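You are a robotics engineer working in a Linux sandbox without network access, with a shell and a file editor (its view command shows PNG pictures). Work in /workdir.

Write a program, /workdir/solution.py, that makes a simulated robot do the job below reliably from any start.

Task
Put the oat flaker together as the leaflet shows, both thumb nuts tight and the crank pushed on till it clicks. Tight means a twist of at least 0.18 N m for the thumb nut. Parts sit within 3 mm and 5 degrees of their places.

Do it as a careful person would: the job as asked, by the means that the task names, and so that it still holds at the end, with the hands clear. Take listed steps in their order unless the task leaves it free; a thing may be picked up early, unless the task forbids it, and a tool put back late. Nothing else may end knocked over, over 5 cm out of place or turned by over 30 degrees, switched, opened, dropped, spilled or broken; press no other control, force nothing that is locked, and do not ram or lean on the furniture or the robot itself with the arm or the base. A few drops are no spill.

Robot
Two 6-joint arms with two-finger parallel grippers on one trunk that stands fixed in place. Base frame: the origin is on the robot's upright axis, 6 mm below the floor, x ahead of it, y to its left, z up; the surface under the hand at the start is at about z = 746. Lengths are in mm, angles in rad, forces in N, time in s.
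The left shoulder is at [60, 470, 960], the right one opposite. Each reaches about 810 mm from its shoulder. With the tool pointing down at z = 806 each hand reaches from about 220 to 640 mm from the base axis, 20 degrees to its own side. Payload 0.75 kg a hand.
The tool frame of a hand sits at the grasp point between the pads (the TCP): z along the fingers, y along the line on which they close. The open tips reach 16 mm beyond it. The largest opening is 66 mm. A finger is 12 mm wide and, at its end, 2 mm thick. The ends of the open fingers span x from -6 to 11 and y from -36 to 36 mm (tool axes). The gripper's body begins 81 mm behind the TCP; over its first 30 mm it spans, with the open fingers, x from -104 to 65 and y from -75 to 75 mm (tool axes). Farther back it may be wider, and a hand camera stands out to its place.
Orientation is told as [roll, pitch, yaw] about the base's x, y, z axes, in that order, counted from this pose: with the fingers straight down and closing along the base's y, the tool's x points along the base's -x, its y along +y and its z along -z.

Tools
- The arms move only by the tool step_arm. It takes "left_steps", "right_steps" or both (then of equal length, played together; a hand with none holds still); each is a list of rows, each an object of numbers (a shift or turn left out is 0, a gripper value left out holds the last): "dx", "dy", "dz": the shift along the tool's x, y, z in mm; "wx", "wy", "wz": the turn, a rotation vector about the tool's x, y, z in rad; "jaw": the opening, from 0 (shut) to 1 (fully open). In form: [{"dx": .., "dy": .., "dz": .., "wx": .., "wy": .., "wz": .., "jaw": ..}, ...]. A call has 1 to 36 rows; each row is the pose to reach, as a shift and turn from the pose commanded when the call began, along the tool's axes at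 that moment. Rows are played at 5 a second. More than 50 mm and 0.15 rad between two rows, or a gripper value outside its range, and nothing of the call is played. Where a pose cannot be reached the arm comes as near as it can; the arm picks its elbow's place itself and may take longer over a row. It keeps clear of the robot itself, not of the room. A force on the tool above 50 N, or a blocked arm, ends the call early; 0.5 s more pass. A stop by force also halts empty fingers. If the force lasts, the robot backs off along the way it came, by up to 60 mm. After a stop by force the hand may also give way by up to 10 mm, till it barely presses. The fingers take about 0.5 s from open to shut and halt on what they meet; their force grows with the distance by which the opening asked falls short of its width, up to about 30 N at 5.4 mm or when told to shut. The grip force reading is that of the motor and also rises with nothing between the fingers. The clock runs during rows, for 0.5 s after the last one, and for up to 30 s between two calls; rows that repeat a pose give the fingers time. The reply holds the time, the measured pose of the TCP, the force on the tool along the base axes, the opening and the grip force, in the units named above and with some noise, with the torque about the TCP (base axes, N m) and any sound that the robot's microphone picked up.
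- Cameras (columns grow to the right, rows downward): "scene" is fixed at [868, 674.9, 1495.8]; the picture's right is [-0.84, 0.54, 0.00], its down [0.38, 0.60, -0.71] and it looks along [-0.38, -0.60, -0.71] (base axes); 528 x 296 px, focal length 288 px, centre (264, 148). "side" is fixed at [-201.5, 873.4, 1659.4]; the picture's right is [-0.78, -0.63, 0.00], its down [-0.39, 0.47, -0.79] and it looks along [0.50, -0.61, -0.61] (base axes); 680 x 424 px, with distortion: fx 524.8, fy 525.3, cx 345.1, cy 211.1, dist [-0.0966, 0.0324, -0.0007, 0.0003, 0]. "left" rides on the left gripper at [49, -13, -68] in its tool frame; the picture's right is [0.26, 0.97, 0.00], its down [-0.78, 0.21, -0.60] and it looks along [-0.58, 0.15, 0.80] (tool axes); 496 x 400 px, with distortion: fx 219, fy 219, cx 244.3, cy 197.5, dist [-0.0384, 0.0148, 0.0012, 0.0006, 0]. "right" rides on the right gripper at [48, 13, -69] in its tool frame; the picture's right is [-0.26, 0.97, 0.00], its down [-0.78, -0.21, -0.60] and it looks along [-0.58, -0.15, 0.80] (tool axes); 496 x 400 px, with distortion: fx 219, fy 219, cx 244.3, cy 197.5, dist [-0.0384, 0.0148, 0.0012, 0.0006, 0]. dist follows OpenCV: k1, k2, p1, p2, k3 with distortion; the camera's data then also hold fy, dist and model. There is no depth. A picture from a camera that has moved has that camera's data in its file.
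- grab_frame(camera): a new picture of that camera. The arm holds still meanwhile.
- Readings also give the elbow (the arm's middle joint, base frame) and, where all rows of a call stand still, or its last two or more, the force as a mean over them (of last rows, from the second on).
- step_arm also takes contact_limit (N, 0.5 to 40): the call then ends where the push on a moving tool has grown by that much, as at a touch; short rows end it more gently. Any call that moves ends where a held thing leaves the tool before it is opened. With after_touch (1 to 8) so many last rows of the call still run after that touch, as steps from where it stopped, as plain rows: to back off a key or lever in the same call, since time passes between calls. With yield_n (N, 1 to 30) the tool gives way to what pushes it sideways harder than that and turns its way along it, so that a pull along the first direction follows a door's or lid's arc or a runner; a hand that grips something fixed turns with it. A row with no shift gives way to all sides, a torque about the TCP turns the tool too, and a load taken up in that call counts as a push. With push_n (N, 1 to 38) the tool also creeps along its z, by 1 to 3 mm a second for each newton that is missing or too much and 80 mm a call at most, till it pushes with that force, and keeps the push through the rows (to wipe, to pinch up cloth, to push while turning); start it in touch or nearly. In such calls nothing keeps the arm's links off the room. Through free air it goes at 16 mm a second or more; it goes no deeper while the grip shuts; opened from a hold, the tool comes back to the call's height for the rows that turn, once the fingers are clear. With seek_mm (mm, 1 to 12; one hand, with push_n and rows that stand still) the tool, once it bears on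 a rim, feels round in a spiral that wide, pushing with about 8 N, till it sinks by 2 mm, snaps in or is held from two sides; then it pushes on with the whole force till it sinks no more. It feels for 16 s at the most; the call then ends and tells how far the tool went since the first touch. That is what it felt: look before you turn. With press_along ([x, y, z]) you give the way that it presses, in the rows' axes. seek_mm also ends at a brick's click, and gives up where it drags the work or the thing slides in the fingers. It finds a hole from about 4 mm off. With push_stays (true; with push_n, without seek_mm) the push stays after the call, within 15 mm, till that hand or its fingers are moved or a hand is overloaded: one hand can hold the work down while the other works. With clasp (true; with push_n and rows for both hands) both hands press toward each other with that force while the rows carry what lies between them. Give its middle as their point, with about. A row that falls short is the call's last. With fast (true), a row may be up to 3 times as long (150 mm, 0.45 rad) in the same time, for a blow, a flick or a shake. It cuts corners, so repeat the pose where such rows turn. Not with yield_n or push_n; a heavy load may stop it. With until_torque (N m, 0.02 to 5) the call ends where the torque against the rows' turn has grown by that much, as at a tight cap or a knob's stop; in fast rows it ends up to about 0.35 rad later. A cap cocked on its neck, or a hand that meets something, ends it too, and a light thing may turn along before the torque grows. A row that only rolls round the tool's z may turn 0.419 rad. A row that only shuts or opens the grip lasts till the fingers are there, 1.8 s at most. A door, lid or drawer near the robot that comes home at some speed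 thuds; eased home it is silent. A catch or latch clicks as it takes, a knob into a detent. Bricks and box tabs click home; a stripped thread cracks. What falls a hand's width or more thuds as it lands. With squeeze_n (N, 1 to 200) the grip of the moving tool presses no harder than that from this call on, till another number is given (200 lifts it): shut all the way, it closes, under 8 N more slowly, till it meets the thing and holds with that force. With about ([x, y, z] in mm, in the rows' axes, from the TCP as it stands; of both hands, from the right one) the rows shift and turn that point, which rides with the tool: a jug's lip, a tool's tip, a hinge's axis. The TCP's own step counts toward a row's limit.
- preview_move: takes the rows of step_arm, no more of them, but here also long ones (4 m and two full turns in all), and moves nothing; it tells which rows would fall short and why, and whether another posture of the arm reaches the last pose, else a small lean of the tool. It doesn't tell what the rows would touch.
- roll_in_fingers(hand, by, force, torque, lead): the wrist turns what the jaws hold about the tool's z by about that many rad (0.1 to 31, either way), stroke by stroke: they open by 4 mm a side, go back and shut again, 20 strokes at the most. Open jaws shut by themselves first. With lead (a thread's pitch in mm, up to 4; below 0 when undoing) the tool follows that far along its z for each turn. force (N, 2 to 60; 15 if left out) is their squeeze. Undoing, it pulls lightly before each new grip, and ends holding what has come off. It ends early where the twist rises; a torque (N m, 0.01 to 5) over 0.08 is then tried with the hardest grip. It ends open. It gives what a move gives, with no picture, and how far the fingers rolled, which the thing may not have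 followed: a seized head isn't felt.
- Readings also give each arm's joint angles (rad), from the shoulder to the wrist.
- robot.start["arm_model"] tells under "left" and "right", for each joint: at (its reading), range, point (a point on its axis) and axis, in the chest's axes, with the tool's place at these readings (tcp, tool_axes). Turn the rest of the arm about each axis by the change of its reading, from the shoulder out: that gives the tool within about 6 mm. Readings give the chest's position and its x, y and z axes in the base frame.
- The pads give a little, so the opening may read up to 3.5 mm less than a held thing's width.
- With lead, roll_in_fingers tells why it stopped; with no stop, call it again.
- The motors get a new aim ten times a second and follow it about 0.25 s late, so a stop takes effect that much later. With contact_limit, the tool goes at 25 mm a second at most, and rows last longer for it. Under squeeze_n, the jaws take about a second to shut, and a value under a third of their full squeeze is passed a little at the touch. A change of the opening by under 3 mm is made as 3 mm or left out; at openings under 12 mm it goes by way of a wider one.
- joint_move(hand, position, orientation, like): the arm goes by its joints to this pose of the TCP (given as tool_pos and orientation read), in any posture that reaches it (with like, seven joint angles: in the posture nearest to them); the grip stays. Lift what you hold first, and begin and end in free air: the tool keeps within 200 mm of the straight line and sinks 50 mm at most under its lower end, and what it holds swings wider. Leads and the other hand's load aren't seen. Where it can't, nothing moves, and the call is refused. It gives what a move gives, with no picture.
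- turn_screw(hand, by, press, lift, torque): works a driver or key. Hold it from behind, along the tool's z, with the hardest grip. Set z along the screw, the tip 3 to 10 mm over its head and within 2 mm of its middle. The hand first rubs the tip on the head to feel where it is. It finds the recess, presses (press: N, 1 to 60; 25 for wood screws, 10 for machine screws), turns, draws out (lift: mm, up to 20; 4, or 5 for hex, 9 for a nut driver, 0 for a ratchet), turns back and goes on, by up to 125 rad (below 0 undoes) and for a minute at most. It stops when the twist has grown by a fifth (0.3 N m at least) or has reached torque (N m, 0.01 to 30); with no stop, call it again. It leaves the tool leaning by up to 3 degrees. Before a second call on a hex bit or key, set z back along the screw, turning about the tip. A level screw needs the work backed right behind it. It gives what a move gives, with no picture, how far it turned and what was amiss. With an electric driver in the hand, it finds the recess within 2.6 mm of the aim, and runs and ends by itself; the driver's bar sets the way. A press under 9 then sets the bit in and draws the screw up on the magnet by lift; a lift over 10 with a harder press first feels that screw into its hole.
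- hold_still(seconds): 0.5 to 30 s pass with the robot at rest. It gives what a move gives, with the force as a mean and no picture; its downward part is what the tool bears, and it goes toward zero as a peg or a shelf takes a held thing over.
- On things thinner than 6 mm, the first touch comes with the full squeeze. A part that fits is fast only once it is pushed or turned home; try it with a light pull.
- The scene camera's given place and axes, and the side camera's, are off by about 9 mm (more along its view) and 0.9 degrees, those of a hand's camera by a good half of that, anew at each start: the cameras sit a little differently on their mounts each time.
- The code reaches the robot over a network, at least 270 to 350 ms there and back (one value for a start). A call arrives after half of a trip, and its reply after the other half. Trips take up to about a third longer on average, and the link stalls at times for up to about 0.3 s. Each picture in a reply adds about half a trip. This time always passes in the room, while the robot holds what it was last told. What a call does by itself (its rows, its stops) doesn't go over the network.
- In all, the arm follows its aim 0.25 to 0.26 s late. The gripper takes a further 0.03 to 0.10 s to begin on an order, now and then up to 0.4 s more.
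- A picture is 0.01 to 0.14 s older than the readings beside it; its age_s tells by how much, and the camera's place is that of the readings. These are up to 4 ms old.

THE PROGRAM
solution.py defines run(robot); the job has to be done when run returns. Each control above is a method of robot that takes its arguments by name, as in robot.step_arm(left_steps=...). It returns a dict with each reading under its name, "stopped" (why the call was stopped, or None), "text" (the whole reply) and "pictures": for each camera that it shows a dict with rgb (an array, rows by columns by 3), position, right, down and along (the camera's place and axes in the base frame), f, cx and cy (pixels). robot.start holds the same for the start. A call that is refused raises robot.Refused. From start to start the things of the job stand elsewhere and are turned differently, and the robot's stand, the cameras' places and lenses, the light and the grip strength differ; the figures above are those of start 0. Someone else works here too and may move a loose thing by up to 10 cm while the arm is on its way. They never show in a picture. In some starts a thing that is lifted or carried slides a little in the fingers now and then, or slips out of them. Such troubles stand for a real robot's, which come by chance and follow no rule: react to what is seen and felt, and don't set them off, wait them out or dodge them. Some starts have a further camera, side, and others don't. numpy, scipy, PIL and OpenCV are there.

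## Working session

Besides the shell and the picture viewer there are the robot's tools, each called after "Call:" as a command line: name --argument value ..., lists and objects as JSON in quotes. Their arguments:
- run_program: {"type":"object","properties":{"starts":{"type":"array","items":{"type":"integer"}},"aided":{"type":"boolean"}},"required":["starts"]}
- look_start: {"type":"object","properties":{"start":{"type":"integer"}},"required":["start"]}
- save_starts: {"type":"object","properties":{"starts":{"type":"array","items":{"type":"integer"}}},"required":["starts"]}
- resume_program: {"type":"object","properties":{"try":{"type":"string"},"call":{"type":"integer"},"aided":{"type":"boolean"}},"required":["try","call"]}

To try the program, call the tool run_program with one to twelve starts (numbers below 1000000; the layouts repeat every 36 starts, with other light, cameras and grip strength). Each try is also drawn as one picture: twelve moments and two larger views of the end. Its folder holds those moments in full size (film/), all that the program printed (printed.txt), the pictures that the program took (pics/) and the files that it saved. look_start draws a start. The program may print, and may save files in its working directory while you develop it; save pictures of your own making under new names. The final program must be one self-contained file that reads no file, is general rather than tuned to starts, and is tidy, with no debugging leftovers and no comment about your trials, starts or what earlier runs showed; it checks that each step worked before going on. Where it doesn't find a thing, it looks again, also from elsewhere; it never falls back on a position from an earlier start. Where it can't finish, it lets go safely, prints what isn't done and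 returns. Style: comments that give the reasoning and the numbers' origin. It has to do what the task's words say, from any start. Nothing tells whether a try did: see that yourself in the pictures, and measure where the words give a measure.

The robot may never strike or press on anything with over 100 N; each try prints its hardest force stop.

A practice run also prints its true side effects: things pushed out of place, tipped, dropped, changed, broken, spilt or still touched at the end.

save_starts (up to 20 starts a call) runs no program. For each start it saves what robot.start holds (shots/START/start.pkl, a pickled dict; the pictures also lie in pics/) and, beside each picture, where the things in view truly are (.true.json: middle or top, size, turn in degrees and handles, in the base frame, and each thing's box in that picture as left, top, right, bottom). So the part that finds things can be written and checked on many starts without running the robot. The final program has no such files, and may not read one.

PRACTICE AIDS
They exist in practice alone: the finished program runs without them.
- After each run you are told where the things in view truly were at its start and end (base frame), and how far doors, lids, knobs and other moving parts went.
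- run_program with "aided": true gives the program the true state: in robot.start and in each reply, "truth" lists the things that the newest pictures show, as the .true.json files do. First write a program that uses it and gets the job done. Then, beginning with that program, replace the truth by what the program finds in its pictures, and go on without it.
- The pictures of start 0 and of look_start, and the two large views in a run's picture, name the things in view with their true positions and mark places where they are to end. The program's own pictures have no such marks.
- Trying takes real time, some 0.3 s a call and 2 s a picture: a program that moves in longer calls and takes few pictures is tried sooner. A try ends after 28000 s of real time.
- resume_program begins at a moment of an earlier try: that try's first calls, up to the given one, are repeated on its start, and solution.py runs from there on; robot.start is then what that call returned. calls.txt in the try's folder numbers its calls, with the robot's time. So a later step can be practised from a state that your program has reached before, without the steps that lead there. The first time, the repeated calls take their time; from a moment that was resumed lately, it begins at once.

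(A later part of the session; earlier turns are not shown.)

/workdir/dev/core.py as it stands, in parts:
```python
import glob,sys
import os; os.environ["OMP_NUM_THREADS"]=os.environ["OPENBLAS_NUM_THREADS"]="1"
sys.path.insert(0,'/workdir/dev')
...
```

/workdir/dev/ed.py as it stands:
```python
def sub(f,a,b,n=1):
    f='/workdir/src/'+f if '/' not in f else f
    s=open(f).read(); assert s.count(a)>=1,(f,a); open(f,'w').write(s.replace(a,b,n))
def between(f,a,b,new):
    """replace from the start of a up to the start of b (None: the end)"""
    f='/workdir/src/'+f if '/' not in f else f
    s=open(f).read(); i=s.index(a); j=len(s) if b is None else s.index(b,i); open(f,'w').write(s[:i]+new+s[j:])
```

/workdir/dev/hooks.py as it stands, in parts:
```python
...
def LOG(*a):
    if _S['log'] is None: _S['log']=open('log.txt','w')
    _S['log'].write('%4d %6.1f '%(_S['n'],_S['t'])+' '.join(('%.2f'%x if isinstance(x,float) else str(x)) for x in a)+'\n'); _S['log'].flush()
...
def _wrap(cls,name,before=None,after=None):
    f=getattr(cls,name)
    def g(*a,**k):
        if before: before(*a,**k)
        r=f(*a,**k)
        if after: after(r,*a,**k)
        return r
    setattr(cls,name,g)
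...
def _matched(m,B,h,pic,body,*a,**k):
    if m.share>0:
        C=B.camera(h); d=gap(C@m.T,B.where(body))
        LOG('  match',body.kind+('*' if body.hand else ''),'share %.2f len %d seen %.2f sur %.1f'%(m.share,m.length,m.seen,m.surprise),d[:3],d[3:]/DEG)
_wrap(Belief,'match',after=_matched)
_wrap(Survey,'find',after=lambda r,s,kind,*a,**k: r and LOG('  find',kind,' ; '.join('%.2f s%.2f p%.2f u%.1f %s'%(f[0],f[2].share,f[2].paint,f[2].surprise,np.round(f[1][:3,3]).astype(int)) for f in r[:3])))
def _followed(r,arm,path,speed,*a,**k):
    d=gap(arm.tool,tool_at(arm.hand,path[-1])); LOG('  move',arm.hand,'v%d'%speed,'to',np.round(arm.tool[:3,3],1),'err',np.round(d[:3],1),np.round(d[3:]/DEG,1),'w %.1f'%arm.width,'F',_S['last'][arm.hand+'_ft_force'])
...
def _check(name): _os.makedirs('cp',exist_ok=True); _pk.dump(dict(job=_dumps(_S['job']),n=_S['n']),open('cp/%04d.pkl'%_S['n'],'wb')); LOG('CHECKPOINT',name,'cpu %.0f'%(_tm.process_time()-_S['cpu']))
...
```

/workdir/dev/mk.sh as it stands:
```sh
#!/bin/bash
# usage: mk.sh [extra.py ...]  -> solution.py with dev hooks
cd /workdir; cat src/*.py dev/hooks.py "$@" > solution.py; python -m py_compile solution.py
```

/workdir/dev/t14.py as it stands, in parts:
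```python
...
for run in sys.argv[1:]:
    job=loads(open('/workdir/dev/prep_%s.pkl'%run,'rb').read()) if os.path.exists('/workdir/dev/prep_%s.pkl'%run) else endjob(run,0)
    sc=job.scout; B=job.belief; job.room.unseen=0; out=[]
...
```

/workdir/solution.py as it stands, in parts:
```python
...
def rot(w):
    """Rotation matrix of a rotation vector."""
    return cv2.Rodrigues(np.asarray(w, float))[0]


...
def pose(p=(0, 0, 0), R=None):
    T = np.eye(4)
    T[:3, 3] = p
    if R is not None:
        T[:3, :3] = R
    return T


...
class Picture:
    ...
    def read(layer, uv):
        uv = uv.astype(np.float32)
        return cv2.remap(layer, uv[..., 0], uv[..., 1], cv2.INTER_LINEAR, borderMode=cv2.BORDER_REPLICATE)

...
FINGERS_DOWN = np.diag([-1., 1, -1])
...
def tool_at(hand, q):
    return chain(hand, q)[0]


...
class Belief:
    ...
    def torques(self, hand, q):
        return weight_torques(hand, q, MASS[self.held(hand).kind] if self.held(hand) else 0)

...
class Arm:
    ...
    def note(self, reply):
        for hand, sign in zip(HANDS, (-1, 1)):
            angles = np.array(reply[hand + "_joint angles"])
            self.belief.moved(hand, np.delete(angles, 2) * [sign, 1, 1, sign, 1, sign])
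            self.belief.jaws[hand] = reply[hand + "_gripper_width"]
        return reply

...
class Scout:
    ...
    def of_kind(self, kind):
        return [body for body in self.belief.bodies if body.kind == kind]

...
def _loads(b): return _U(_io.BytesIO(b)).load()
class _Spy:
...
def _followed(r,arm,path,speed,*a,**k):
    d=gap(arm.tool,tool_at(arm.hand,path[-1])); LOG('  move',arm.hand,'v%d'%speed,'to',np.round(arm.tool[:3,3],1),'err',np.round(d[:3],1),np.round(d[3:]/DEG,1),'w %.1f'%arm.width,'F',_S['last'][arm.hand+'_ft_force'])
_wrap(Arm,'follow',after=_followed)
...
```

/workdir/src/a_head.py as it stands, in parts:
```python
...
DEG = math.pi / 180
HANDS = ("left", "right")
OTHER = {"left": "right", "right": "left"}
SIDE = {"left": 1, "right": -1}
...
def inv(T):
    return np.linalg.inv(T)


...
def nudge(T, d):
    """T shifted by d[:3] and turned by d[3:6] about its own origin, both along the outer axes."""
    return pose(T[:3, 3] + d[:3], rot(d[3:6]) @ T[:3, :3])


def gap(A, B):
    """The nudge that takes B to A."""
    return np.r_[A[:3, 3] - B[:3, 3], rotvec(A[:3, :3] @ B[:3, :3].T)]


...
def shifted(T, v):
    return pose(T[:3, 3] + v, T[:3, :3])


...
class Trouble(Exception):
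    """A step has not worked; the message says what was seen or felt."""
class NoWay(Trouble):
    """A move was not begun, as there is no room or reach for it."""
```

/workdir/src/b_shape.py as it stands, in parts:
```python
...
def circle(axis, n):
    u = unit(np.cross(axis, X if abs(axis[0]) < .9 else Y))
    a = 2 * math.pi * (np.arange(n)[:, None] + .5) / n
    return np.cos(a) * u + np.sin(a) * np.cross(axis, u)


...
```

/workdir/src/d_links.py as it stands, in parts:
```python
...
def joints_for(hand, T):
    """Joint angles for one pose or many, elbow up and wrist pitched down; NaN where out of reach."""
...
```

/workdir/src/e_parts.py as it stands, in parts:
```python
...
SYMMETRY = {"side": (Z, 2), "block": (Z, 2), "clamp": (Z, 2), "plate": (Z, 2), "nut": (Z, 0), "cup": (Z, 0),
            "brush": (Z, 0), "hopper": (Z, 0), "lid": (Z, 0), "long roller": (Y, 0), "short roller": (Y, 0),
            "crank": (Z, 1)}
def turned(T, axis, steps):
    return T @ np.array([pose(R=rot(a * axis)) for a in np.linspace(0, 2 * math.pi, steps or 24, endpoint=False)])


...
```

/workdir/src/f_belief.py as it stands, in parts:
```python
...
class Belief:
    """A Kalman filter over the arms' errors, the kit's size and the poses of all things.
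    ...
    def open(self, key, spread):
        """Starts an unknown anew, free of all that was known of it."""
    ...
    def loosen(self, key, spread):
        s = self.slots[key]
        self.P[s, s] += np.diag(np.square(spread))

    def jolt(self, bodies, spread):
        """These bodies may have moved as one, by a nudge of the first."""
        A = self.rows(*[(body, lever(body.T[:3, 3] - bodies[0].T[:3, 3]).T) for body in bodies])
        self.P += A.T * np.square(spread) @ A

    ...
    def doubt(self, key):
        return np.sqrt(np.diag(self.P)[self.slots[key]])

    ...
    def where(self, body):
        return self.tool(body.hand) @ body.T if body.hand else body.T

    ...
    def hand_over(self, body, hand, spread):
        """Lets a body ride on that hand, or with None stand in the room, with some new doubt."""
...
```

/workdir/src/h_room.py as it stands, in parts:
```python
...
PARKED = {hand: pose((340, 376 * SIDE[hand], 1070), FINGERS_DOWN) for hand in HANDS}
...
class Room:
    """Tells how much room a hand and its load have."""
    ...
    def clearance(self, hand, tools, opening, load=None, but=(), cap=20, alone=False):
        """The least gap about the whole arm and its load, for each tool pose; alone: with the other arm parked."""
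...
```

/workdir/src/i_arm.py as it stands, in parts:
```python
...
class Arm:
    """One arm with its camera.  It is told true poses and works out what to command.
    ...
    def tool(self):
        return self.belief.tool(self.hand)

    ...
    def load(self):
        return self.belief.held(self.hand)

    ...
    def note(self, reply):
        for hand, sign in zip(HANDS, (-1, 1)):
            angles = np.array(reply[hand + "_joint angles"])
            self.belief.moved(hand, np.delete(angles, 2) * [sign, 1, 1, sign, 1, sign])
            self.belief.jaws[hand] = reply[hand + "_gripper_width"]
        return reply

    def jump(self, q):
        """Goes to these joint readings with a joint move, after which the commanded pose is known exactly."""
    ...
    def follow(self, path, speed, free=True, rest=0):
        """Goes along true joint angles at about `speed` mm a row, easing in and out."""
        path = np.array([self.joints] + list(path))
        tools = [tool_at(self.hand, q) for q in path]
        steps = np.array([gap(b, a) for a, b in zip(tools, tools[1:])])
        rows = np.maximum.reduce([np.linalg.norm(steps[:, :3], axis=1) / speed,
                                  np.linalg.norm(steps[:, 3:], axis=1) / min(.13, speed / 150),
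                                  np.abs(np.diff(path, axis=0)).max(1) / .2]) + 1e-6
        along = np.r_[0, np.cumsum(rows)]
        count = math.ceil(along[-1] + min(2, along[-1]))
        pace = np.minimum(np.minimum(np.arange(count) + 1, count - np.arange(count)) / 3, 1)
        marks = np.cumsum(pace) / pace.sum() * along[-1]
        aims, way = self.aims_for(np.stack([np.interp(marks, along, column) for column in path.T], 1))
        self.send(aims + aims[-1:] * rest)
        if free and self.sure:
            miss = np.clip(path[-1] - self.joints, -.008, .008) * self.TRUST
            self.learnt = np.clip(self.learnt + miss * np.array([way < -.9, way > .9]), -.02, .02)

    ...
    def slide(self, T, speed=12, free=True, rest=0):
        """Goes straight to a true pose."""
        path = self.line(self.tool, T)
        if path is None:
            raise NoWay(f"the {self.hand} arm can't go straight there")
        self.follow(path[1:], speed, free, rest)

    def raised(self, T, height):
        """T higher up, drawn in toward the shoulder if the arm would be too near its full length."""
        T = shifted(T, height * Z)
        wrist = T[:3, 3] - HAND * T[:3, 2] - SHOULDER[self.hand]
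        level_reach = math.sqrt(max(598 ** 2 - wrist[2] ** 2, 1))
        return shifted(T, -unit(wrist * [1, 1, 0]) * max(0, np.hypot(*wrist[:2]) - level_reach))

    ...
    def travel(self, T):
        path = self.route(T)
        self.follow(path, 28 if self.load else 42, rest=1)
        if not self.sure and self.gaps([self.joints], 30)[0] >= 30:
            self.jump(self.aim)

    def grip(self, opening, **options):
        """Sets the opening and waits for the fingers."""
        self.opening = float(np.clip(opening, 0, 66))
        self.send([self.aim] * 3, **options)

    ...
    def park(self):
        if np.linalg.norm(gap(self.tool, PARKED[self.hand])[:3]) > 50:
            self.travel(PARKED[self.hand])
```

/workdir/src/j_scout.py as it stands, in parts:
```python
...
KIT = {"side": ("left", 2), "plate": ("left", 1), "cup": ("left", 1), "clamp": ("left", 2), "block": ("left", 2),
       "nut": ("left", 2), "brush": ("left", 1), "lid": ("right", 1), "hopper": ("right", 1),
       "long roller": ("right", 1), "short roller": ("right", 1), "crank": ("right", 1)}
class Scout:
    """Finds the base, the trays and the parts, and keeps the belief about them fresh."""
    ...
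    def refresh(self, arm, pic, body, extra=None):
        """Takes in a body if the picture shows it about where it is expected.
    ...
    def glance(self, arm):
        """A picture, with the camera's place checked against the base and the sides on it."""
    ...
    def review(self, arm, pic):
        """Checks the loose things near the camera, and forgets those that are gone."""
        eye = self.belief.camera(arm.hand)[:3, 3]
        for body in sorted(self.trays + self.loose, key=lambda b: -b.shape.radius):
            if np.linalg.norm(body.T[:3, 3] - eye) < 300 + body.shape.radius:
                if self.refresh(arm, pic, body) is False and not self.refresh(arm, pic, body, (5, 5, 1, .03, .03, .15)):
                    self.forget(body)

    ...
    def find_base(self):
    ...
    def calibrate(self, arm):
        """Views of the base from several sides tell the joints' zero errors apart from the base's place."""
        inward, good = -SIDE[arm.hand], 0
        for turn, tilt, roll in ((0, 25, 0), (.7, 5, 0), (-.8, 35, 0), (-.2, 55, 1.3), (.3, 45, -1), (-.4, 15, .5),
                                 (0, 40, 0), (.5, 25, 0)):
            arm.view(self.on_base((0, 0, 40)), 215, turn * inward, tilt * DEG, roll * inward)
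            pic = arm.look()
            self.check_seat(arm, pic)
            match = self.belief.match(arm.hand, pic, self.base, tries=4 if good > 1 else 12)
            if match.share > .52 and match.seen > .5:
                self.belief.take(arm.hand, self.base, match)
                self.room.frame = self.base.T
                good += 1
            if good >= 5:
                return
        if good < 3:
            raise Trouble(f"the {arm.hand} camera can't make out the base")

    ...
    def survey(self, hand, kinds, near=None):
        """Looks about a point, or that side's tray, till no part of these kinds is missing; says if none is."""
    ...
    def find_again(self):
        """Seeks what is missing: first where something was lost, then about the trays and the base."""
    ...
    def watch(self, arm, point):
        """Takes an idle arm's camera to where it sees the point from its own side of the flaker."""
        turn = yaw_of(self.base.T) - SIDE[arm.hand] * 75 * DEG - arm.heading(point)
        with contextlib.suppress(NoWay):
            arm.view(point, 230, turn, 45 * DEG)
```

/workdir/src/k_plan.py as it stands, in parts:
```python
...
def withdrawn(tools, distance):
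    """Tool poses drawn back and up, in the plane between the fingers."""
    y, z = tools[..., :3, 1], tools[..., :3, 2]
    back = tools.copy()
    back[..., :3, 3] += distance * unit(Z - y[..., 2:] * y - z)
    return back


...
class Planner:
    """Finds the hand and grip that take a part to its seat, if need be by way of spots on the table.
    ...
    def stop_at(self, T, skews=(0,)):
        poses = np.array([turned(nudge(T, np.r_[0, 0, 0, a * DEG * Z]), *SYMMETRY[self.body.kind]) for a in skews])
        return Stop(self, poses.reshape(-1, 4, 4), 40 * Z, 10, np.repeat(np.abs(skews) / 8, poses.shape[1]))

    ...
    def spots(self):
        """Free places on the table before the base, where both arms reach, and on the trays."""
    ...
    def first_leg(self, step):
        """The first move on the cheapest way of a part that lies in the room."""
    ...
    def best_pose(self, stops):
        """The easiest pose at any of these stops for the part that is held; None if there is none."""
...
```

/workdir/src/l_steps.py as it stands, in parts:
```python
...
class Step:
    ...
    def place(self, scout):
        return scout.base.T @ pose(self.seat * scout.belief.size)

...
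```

```bash
cd /workdir && cat > src/m_fit.py <<'EOF'
# ---------------------------------------------------------------- handling the parts

class Fitter:
    """Takes parts up, sets them down and fits them."""

    def __init__(self, scout):
        self.scout, self.belief, self.room, self.arms = scout, scout.belief, scout.room, scout.arms

    def opening_for(self, arm, tool, body, width, spares):
        """The opening that leaves most room on both faces of the fingers, on their way to or from `tool`."""
        way = [withdrawn(tool, back) for back in (0, 10, 25)]
        gaps = [min(spare / 2, self.room.clearance(arm.hand, way, min(66, width + spare), but=[body], alone=True).min())
                for spare in spares]
        return min(66, width + spares[np.argmax(gaps)])

    def take(self, leg):
        arm, body, scout = self.arms[leg.hand], leg.body, self.scout
        wanted = inv(body.T) @ leg.tool
        self.arms[OTHER[leg.hand]].park()
        arm.opening = self.opening_for(arm, leg.tool, body, leg.width, (7, 10, 14, 18, 24, 30))
        arm.travel(withdrawn(leg.tool, 55))
        for back in (22, 0):
            scout.review(arm, scout.glance(arm))
            if scout.lost_at is not None:
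                raise Trouble("things are not where they were")
            arm.approach(withdrawn(body.T @ wanted, back), 1.5)
        arm.grip(0)
        if not -4.5 < arm.width - leg.width < 6:
            missed = arm.width
            self.let_go(arm, body)
            raise Trouble(f"the fingers closed to {missed:.0f} mm on the {body.kind}")
        # the fingers square the part up to themselves, but leave it as it was within their plane
        offset = gap(inv(body.T @ wanted) @ arm.tool, np.eye(4)) * [1, 0, 1, 0, 1, 0]
        body.T, body.hand, body.fitted = inv(leg.grip @ nudge(np.eye(4), offset)), arm.hand, False
        self.belief.open(body, (1, .8, 1, .03, .04, .04))
        arm.slide(shifted(arm.tool, 40 * Z), 7, free=False)
        self.check_load(arm)
        return arm

    def check_load(self, arm, *observers):
        """Measures how the part sits in the fingers, in which it may have slid."""
        body, seen = arm.load, []
        self.belief.loosen(body, (1, .2, 1, .01, .03, .01))
        for viewer in (arm,) + observers:
            pic = self.scout.glance(viewer)
            seen.append(self.scout.refresh(viewer, pic, body)
                        or viewer is arm and self.scout.refresh(viewer, pic, body, (4, 4, 4, .15, .15, .15)))
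        if not any(seen):
            raise Trouble(f"the {body.kind} is not to be seen in the fingers")

    def let_go(self, arm, body):
        arm.grip(self.opening_for(arm, arm.tool, body, arm.width + 2, (4, 7, 10, 14)))
        if body.hand:
            self.belief.hand_over(body, None, (1, 1, 2, .03, .03, .03))
        arm.slide(withdrawn(arm.tool, 55), 6, free=False)

    def set_down(self, arm, spot=None):
        """Stands the part that is held on the spot or, if the grip doesn't allow that, on any free one."""
        body, planner = arm.load, Planner(self.scout, arm.load)
        T = planner.best_pose([] if spot is None else [planner.stop_at(spot)])
        T = planner.best_pose(planner.spots()) if T is None else T
        if T is None:
            raise NoWay(f"there is no place to set the {body.kind} down")
        self.arms[OTHER[arm.hand]].park()
        arm.travel(shifted(T, 35 * Z) @ inv(body.T))
        self.check_load(arm)
        arm.approach(shifted(T, 5 * Z) @ inv(body.T), 2)
        arm.slide(shifted(T, -2 * Z) @ inv(body.T), 3, free=False)
        self.let_go(arm, body)
        self.scout.review(arm, self.scout.glance(arm))

    def insert(self, arm, step, seat):
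        """Lines the part up over its guide with both cameras, and takes it down to its seat."""
        body, other, base = arm.load, self.arms[OTHER[arm.hand]], self.scout.base
        seat, mouth = inv(base.T) @ seat, step.mouth * self.belief.size

        def tool_for(height, aside=0 * Z, turn=0.0):
            return base.T @ nudge(seat, np.r_[(height - step.drop) * step.way + aside, turn * step.way]) @ inv(body.T)

        def reached():
            return (inv(base.T) @ self.belief.where(body) - seat)[:3, 3] @ step.way + step.drop

        other.park()
        arm.travel(tool_for(mouth + 12))
        self.scout.watch(other, self.belief.where(body)[:3, 3] - 30 * Z)
        depth = min(8, mouth + 2)
        for attempt, aside in enumerate(np.r_[np.zeros((2, 3)), 1.3 * circle(step.way, 5)]):
            if attempt < 3:
                arm.approach(tool_for(mouth + 7), 2)
                self.check_load(arm, other)
            arm.approach(tool_for(mouth + 2.5, aside), .7, across=step.way)
            arm.slide(tool_for(mouth - depth, aside), 2, free=False, rest=1)
            LOG('ENTRY', step.name, attempt, 'depth %.1f' % (mouth - reached()))
            self.belief.jolt(self.scout.flaker, (1, 1, .1, .001, .001, .01))
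            if reached() < mouth - depth + 4:
                break
        else:
            raise Trouble(f"the {step.name} doesn't find its way in")
        other.park()
        bottom = step.drop - 3 * (not step.drop)
        arm.slide(tool_for(bottom), 4, free=False)
        for turn in (.03, -.03, 0):
            LOG('SEAT', step.name, 'height %.1f' % reached())
            if reached() > step.drop + 1.5 or not turn:
                arm.slide(tool_for(bottom, turn=turn), 2, free=False)
        LOG('SEAT', step.name, 'height %.1f' % reached())
        self.let_go(arm, body)
        self.belief.jolt(self.scout.flaker, (2, 2, .1, .001, .001, .02))

    def verify(self, arm, step, body):
        pic = self.scout.glance(arm)
        seen = self.scout.refresh(arm, pic, body) or self.scout.refresh(arm, pic, body, (3, 3, 5, .05, .05, .05))
        offsets = [gap(body.T, T) for T in turned(step.place(self.scout), *SYMMETRY[step.kind])]
        offset = min(offsets, key=lambda d: np.linalg.norm(d[3:]))
        LOG('VERIFY', step.name, seen, offset[:3], offset[3:] / DEG)
        body.fitted = step.done = True


EOF
cat > src/z_run.py <<'EOF'
# ---------------------------------------------------------------- the job

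class Job:
    def __init__(self, robot):
        self.belief = Belief()
        self.room = Room(self.belief)
        self.arms = {hand: Arm(robot, self.belief, self.room, hand) for hand in HANDS}
        self.scout = Scout(self.belief, self.room, self.arms)
        self.fitter, self.steps = Fitter(self.scout), leaflet()
        self.arms["left"].note(robot.start)

    def prepare(self):
        for hand, arm in self.arms.items():
            arm.jump(joints_for(hand, PARKED[hand]))
        self.scout.find_base()
        for hand in ("right", "left"):
            self.arms[OTHER[hand]].park()
            self.scout.calibrate(self.arms[hand])
            self.scout.survey(hand, [kind for kind in KIT if KIT[kind][0] == hand])

    def attempt(self, step):
        """Takes a part of the step's kind one leg on: to its seat, or to a spot from which it can be taken better."""
        scout, fitter = self.scout, self.fitter
        if scout.lost_at is not None or not any(body.kind == step.kind for body in scout.loose):
            scout.find_again()
        legs = [Planner(scout, body).first_leg(step) for body in scout.loose if body.kind == step.kind]
        if not any(legs):
            raise NoWay(f"no grip takes a {step.kind} to its place" if legs else f"no {step.kind} is to be seen")
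        leg = min(filter(None, legs), key=lambda leg: leg.cost)
        arm = fitter.take(leg)
        planner = Planner(scout, leg.body)
        seat = planner.best_pose([planner.seat(step)] * (leg.spot is None))
        if seat is None:
            fitter.set_down(arm, leg.spot)
        else:
            fitter.insert(arm, step, seat)
            fitter.verify(arm, step, leg.body)

    def work(self):
        for step in self.steps:
            for _ in range(4):
                if not step.done:
                    self.attempt(step)


def run(robot):
    job = Job(robot)
    job.prepare()
    job.work()
EOF
cd dev; python - <<'EOF'
from ed import *
sub('i_arm.py','''    def raised(self''','''    def approach(self, T, tolerance, across=0 * Z):
        """Slides to a pose in free air, and again while it is further off than that, the way `across` aside."""
        for _ in range(5):
            self.slide(T, 6, rest=1)
            miss = gap(T, self.tool)
            if self.load:
                miss = gap(T @ self.load.T, self.tool @ self.load.T)
            if np.linalg.norm(miss[:3] - .7 * (miss[:3] @ across) * across) < tolerance:
                return

    def raised(self''')
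sub('i_arm.py','''        if free and self.sure:
''','''        if free and not self.sure:
            self.aim = self.aim + np.clip(self.joints - path[-1], -.05, .05) * .8
        elif free:
''')
sub('j_scout.py','''        inward, good = -SIDE[arm.hand], 0
''','''        inward, good, self.room.unseen = -SIDE[arm.hand], 0, 170
''')
h='/workdir/dev/hooks.py'
between(h,"_wrap(Survey,'find'","def _followed",'''_wrap(Sighting,'__init__',after=lambda r,s,kind,T,spread,views,*a: len(views)>1 and s.merit>.4 and LOG('  sighting',kind,'%.2f w%.1f p%.2f'%(s.merit,s.weight,s.paint),np.round(s.T[:3,3])))
_wrap(Scout,'forget',before=lambda s,b: LOG('FORGET',b.kind))
_wrap(Fitter,'take',before=lambda s,l: LOG('TAKE',l.body.kind,l.hand,'cost %.1f tilt %.0f w %.1f'%(l.cost,math.acos(-l.tool[2,2])/DEG,l.width),'spot',None if l.spot is None else np.round(l.spot[:3,3])))
_wrap(Fitter,'check_load',after=lambda r,s,arm,*o: LOG('  load',gap(arm.load.T,np.eye(4))[:3],'doubt',s.belief.doubt(arm.load)*[1,1,1,57,57,57]))
_wrap(Arm,'grip',after=lambda r,arm,*a,**k: LOG('  grip',arm.hand,'%.1f -> %.1f'%(arm.opening,arm.width)))
_wrap(Job,'attempt',before=lambda job,step: _check('attempt '+step.name))
''')
sub(h,"    if m.share>0:\n","    if m.share>0 and (body.hand or m.seen>.3):\n")
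EOF
cat > x1.py <<'EOF'
_leaf=leaflet
def leaflet(): return _leaf()[:10]
EOF
cd ..; dev/mk.sh dev/x1.py; cat dev/fake.py | head -30
```

```text
import pickle,numpy as np,sys,os
sys.path.insert(0,'/workdir/dev')
from lib1 import *
from truth import truth
class Fake:
    class Refused(Exception): pass
    def __init__(s,start):
        s.start=pickle.load(open(f'/workdir/shots/{start}/start.pkl','rb')); s.start['truth']=truth(start); s.n=0
        s.P={h:(np.array(s.start[h+'_tool_pos']),rpy(s.start[h+'_orientation'])) for h in SH}; s.q={h:qread(h,s.start) for h in SH}
    def rep(s):
        r={k:v for k,v in s.start.items() if k!='pictures'}; r['stopped']=None; r['text']=''; s.n+=1
        for h in SH:
            q=s.q[h]=ik(h,*s.P[h],s.q[h]); sg=-1 if h=='left' else 1
            r[h+'_tool_pos']=s.P[h][0]; r[h+'_orientation']=to_rpy(s.P[h][1]); r[h+'_joint angles']=[sg*q[0],q[1],0,q[2],sg*q[3],q[4],sg*q[5]]
        return r
    def joint_move(s,hand,position,orientation): s.P[hand]=(np.array(position),rpy(orientation)); return s.rep()
    def step_arm(s,**k):
        for h in SH:
            if h+'_steps' in k:
                p,R=s.P[h]; assert len(k[h+'_steps'])<=36
                for r in k[h+'_steps']:
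                    s.P[h]=(p+R@[r['dx'],r['dy'],r['dz']],R@Rot.from_rotvec([r['wx'],r['wy'],r['wz']]).as_matrix()); s.rep(); s.n-=1
        return s.rep()
    def grab_frame(s,camera): s.n+=1; return dict(pictures={camera:None})
if __name__=='__main__':
    os.chdir('/tmp'); g={}; exec(open('/workdir/solution.py').read(),g); f=Fake(int(sys.argv[1])); g['run'](f); print('calls',f.n)
```

```bash
cd /workdir/dev && cat > dry.py <<'EOF'
"""dry.py RUN...: kinematic dry run of solution.py's work() from a prepared belief; pictures are stubbed"""
import sys,os,pickle,glob,time
os.environ["OMP_NUM_THREADS"]=os.environ["OPENBLAS_NUM_THREADS"]="1"
os.makedirs('/tmp/dry%d'%os.getpid(),exist_ok=True); os.chdir('/tmp/dry%d'%os.getpid())
exec(compile(open('/workdir/solution.py').read(),'/workdir/solution.py','exec'))
class Fake:
    class Refused(Exception): pass
    def __init__(s): s.start={}; s.t=0; s.stop=0
    def bind(s,job):
        s.job=job; s.cmd={h:job.arms[h].aim.copy() for h in HANDS}; s.q={h:job.belief.q[h].copy() for h in HANDS}; s.w=dict(job.belief.jaws)
    def rep(s,stopped=None):
        r=dict(stopped=stopped,text='',time_s=s.t)
        for h in HANDS:
            sg=-1 if h=='left' else 1
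            r[h+'_joint angles']=np.insert(s.q[h]*[sg,1,1,sg,1,sg],2,0); r[h+'_gripper_width']=s.w[h]; r[h+'_ft_force']=[0,0,0]; r[h+'_moment']=[0,0,0]
        return r
    def go(s,h,T):
        c=joints_for(h,T); assert np.isfinite(c).all(),'unreachable'; s.cmd[h]=c; tau=s.job.belief.torques(h,c); d=Arm.DRAG+Arm.DRAG_PER_TORQUE*abs(tau)
        s.q[h]=np.clip(s.q[h],c+Arm.SAG*tau-d,c+Arm.SAG*tau+d); s.t+=.2
    def joint_move(s,hand,position,orientation,like): s.go(hand,pose(position,Rotation.from_euler('xyz',orientation).as_matrix()@FINGERS_DOWN)); return s.rep()
    def hold_still(s,seconds): return s.rep()
    def step_arm(s,**k):
        for h in HANDS:
            if h+'_steps' in k:
                T=tool_at(h,s.cmd[h]); assert len(k[h+'_steps'])<=36
                for r in k[h+'_steps']:
                    s.go(h,T@pose([r['dx'],r['dy'],r['dz']],rot([r['wx'],r['wy'],r['wz']]))); s.w[h]=max(r['jaw']*66,s.stop if r['jaw']==0 else 0)
        s.t+=.9; return s.rep()
Arm.look=lambda s:None; Scout.glance=lambda s,a:None; Scout.review=lambda s,a,p:None; Scout.refresh=lambda s,*a:True
_check=lambda n:LOG('CP',n)
fake=Fake(); _wrap(Fitter,'take',before=lambda s,l: setattr(fake,'stop',l.width-1))
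for run_ in sys.argv[1:]:
    _S['robot']=_Spy(fake); _S['n']=0; fake.t=0; f='/workdir/dev/prep_%s.pkl'%run_; t=time.time()
    job=_S['job']=_loads(open(f,'rb').read()) if os.path.exists(f) else _loads(pickle.load(open(sorted(glob.glob('/workdir/runs/%s/cp/*.pkl'%run_))[0],'rb'))['job'])
    for a in job.arms.values(): a.robot=_S['robot']
    job.scout.lost_at=None; job.room.unseen=0; job.fitter=Fitter(job.scout); fake.bind(job); have={k:len(job.scout.of_kind(k)) for k in KIT}; job.steps=[]
    for st in leaflet():
        if have[st.kind]: have[st.kind]-=1; job.steps.append(st)
    try: job.work(); res='ok'
    except Trouble as e: res=repr(e)
    print(run_,res,'calls',_S['n'],'sim %.0f cpu %.0f'%(fake.t,time.time()-t),'not done',[s.name for s in job.steps if not s.done],os.getcwd())
EOF
(python dry.py 011_start{1,2,4,5} > /tmp/a.txt 2>&1 & python dry.py 011_start{7,8,10,14} > /tmp/b.txt 2>&1; wait; tail -n 12 /tmp/a.txt /tmp/b.txt)
```

```text
==> /tmp/a.txt <==
011_start1 ok calls 138 sim 415 cpu 6 not done [] /tmp/dry1548
011_start2 ok calls 239 sim 711 cpu 21 not done [] /tmp/dry1548
011_start4 NoWay('the left arm finds no clear way') calls 6 sim 16 cpu 1 not done ['cup', 'left side', 'right side', 'left block', 'right block', 'short roller', 'long roller', 'left clamp', 'right clamp', 'plate'] /tmp/dry1548
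011_start5 NoWay('the left arm finds no clear way') calls 181 sim 543 cpu 14 not done ['plate'] /tmp/dry1548

==> /tmp/b.txt <==
011_start7 ok calls 191 sim 576 cpu 12 not done [] /tmp/dry1549
011_start8 ok calls 191 sim 569 cpu 12 not done [] /tmp/dry1549
011_start10 ok calls 191 sim 579 cpu 14 not done [] /tmp/dry1549
011_start14 NoWay("the right arm can't go straight there") calls 77 sim 246 cpu 7 not done ['right block', 'short roller', 'long roller', 'left clamp', 'right clamp', 'plate'] /tmp/dry1549
```

Call:
run_program --starts '[7,8]'

```text
start 7: the program ran to its end; ended at 459 s after 192 calls; force stops 0; side effects: none; picture: runs/012_start7/film.png
truly, at the start (base frame, mm): flaker side middle [509.0, 395.0, 799.0], turned -87.0 degrees; bearing block middle [525.0, 268.0, 752.0], turned -87.0 degrees; bearing clamp middle [417.0, 263.0, 750.0], turned -87.0 degrees; flaker side middle [512.0, 336.0, 799.0], turned -87.0 degrees; bearing block middle [528.0, 204.0, 752.0], turned -87.0 degrees; bearing clamp middle [411.0, 190.0, 750.0], turned -121.0 degrees; flake cup middle [410.0, 372.0, 768.0], turned 16.0 degrees; top plate middle [313.0, 238.0, 749.0], turned -87.0 degrees; flaker brush middle [395.0, 313.0, 799.0], turned -87.0 degrees; short roller middle [342.0, -286.0, 764.0], turned -173.0 degrees; long roller middle [416.0, -288.0, 764.0], turned -173.0 degrees; hopper middle [538.0, -195.0, 785.0], turned 76.0 degrees; hopper lid middle [518.0, -370.0, 761.0], turned -178.0 degrees; thumb nut middle [503.0, 477.0, 746.0], turned -177.0 degrees; thumb nut middle [288.0, 387.0, 751.0], turned 179.0 degrees; crank middle [389.0, -418.0, 753.0], turned 7.0 degrees
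truly, at the end (base frame, mm): flaker side middle [484.0, -38.0, 817.0], turned -87.0 degrees; bearing block middle [476.0, 71.0, 848.0], turned -86.0 degrees; bearing clamp middle [417.0, 263.0, 750.0], turned -87.0 degrees; flaker side middle [477.0, 71.0, 812.0], turned -86.0 degrees; bearing block middle [336.0, 108.0, 747.0], turned -5.0 degrees; bearing clamp middle [410.0, 190.0, 750.0], turned -121.0 degrees; flake cup middle [479.0, 17.0, 781.0], turned 65.0 degrees; top plate middle [313.0, 238.0, 749.0], turned -87.0 degrees; flaker brush middle [395.0, 313.0, 799.0], turned -87.0 degrees; short roller middle [342.0, -286.0, 764.0], turned -173.0 degrees; long roller middle [416.0, -288.0, 764.0], turned -173.0 degrees; hopper middle [538.0, -195.0, 785.0], turned 76.0 degrees; hopper lid middle [518.0, -370.0, 761.0], turned -178.0 degrees; thumb nut middle [503.0, 477.0, 746.0], turned -177.0 degrees; thumb nut middle [288.0, 387.0, 751.0], turned 179.0 degrees; crank middle [389.0, -418.0, 753.0], turned 7.0 degrees
Traceback (most recent call last):
  File "solution.py", line 2078, in run
    else: _run(spy)
          ~~~~^^^^^
  File "solution.py", line 2007, in run
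    job.work()
    ~~~~~~~~^^
  File "solution.py", line 2001, in work
    self.attempt(step)
    ~~~~~~~~~~~~^^^^^^
  File "solution.py", line 2043, in g
    r=f(*a,**k)
  File "solution.py", line 1986, in attempt
    raise NoWay(f"no grip takes a {step.kind} to its place" if legs else f"no {step.kind} is to be seen")
<run_path>.NoWay: no grip takes a block to its place

start 8: the program ran to its end; ended at 245 s after 103 calls; force stops 0; side effects: none; picture: runs/012_start8/film.png
truly, at the start (base frame, mm): flaker side middle [508.0, 402.0, 805.0], turned -73.0 degrees; bearing block middle [508.0, 492.0, 755.0], turned 103.0 degrees; bearing clamp middle [536.0, 270.0, 758.0], turned -44.0 degrees; flaker side middle [525.0, 348.0, 805.0], turned -73.0 degrees; bearing block middle [570.0, 203.0, 760.0], turned -75.0 degrees; bearing clamp middle [473.0, 198.0, 758.0], turned -73.0 degrees; flake cup middle [405.0, 360.0, 775.0], turned -73.0 degrees; top plate middle [364.0, 209.0, 757.0], turned -73.0 degrees; flaker brush middle [422.0, 298.0, 805.0], turned -73.0 degrees; short roller middle [424.0, -270.0, 771.0], turned -169.0 degrees; long roller middle [496.0, -268.0, 771.0], turned -169.0 degrees; hopper middle [582.0, -171.0, 791.0], turned 62.0 degrees; hopper lid middle [648.0, -311.0, 768.0], turned -154.0 degrees; thumb nut middle [292.0, 323.0, 760.0], turned -69.0 degrees; thumb nut middle [310.0, 449.0, 754.0], turned -76.0 degrees; crank middle [477.0, -395.0, 761.0], turned 11.0 degrees
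truly, at the end (base frame, mm): flaker side middle [521.0, 79.0, 817.0], turned -80.0 degrees; bearing block middle [508.0, 492.0, 755.0], turned 103.0 degrees; bearing clamp middle [537.0, 269.0, 758.0], turned -44.0 degrees; flaker side middle [527.0, 347.0, 805.0], turned -119.0 degrees; bearing block middle [570.0, 202.0, 760.0], turned -75.0 degrees; bearing clamp middle [473.0, 198.0, 758.0], turned -73.0 degrees; flake cup middle [529.0, 28.0, 787.0], turned -2.0 degrees; top plate middle [364.0, 209.0, 757.0], turned -73.0 degrees; flaker brush middle [423.0, 298.0, 805.0], turned -73.0 degrees; short roller middle [424.0, -270.0, 771.0], turned -169.0 degrees; long roller middle [496.0, -268.0, 771.0], turned -169.0 degrees; hopper middle [582.0, -171.0, 791.0], turned 62.0 degrees; hopper lid middle [648.0, -311.0, 768.0], turned -154.0 degrees; thumb nut middle [293.0, 323.0, 760.0], turned -70.0 degrees; thumb nut middle [310.0, 449.0, 754.0], turned -76.0 degrees; crank middle [477.0, -395.0, 761.0], turned 11.0 degrees
Traceback (most recent call last):
  File "solution.py", line 2078, in run
    else: _run(spy)
          ~~~~^^^^^
  File "solution.py", line 2007, in run
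    job.work()
    ~~~~~~~~^^
  File "solution.py", line 2001, in work
    self.attempt(step)
    ~~~~~~~~~~~~^^^^^^
  File "solution.py", line 2043, in g
    r=f(*a,**k)
  File "solution.py", line 1988, in attempt
    arm = fitter.take(leg)
  File "solution.py", line 2043, in g
    r=f(*a,**k)
  File "solution.py", line 1865, in take
    raise Trouble("things are not where they were")
<run_path>.Trouble: things are not where they were
```

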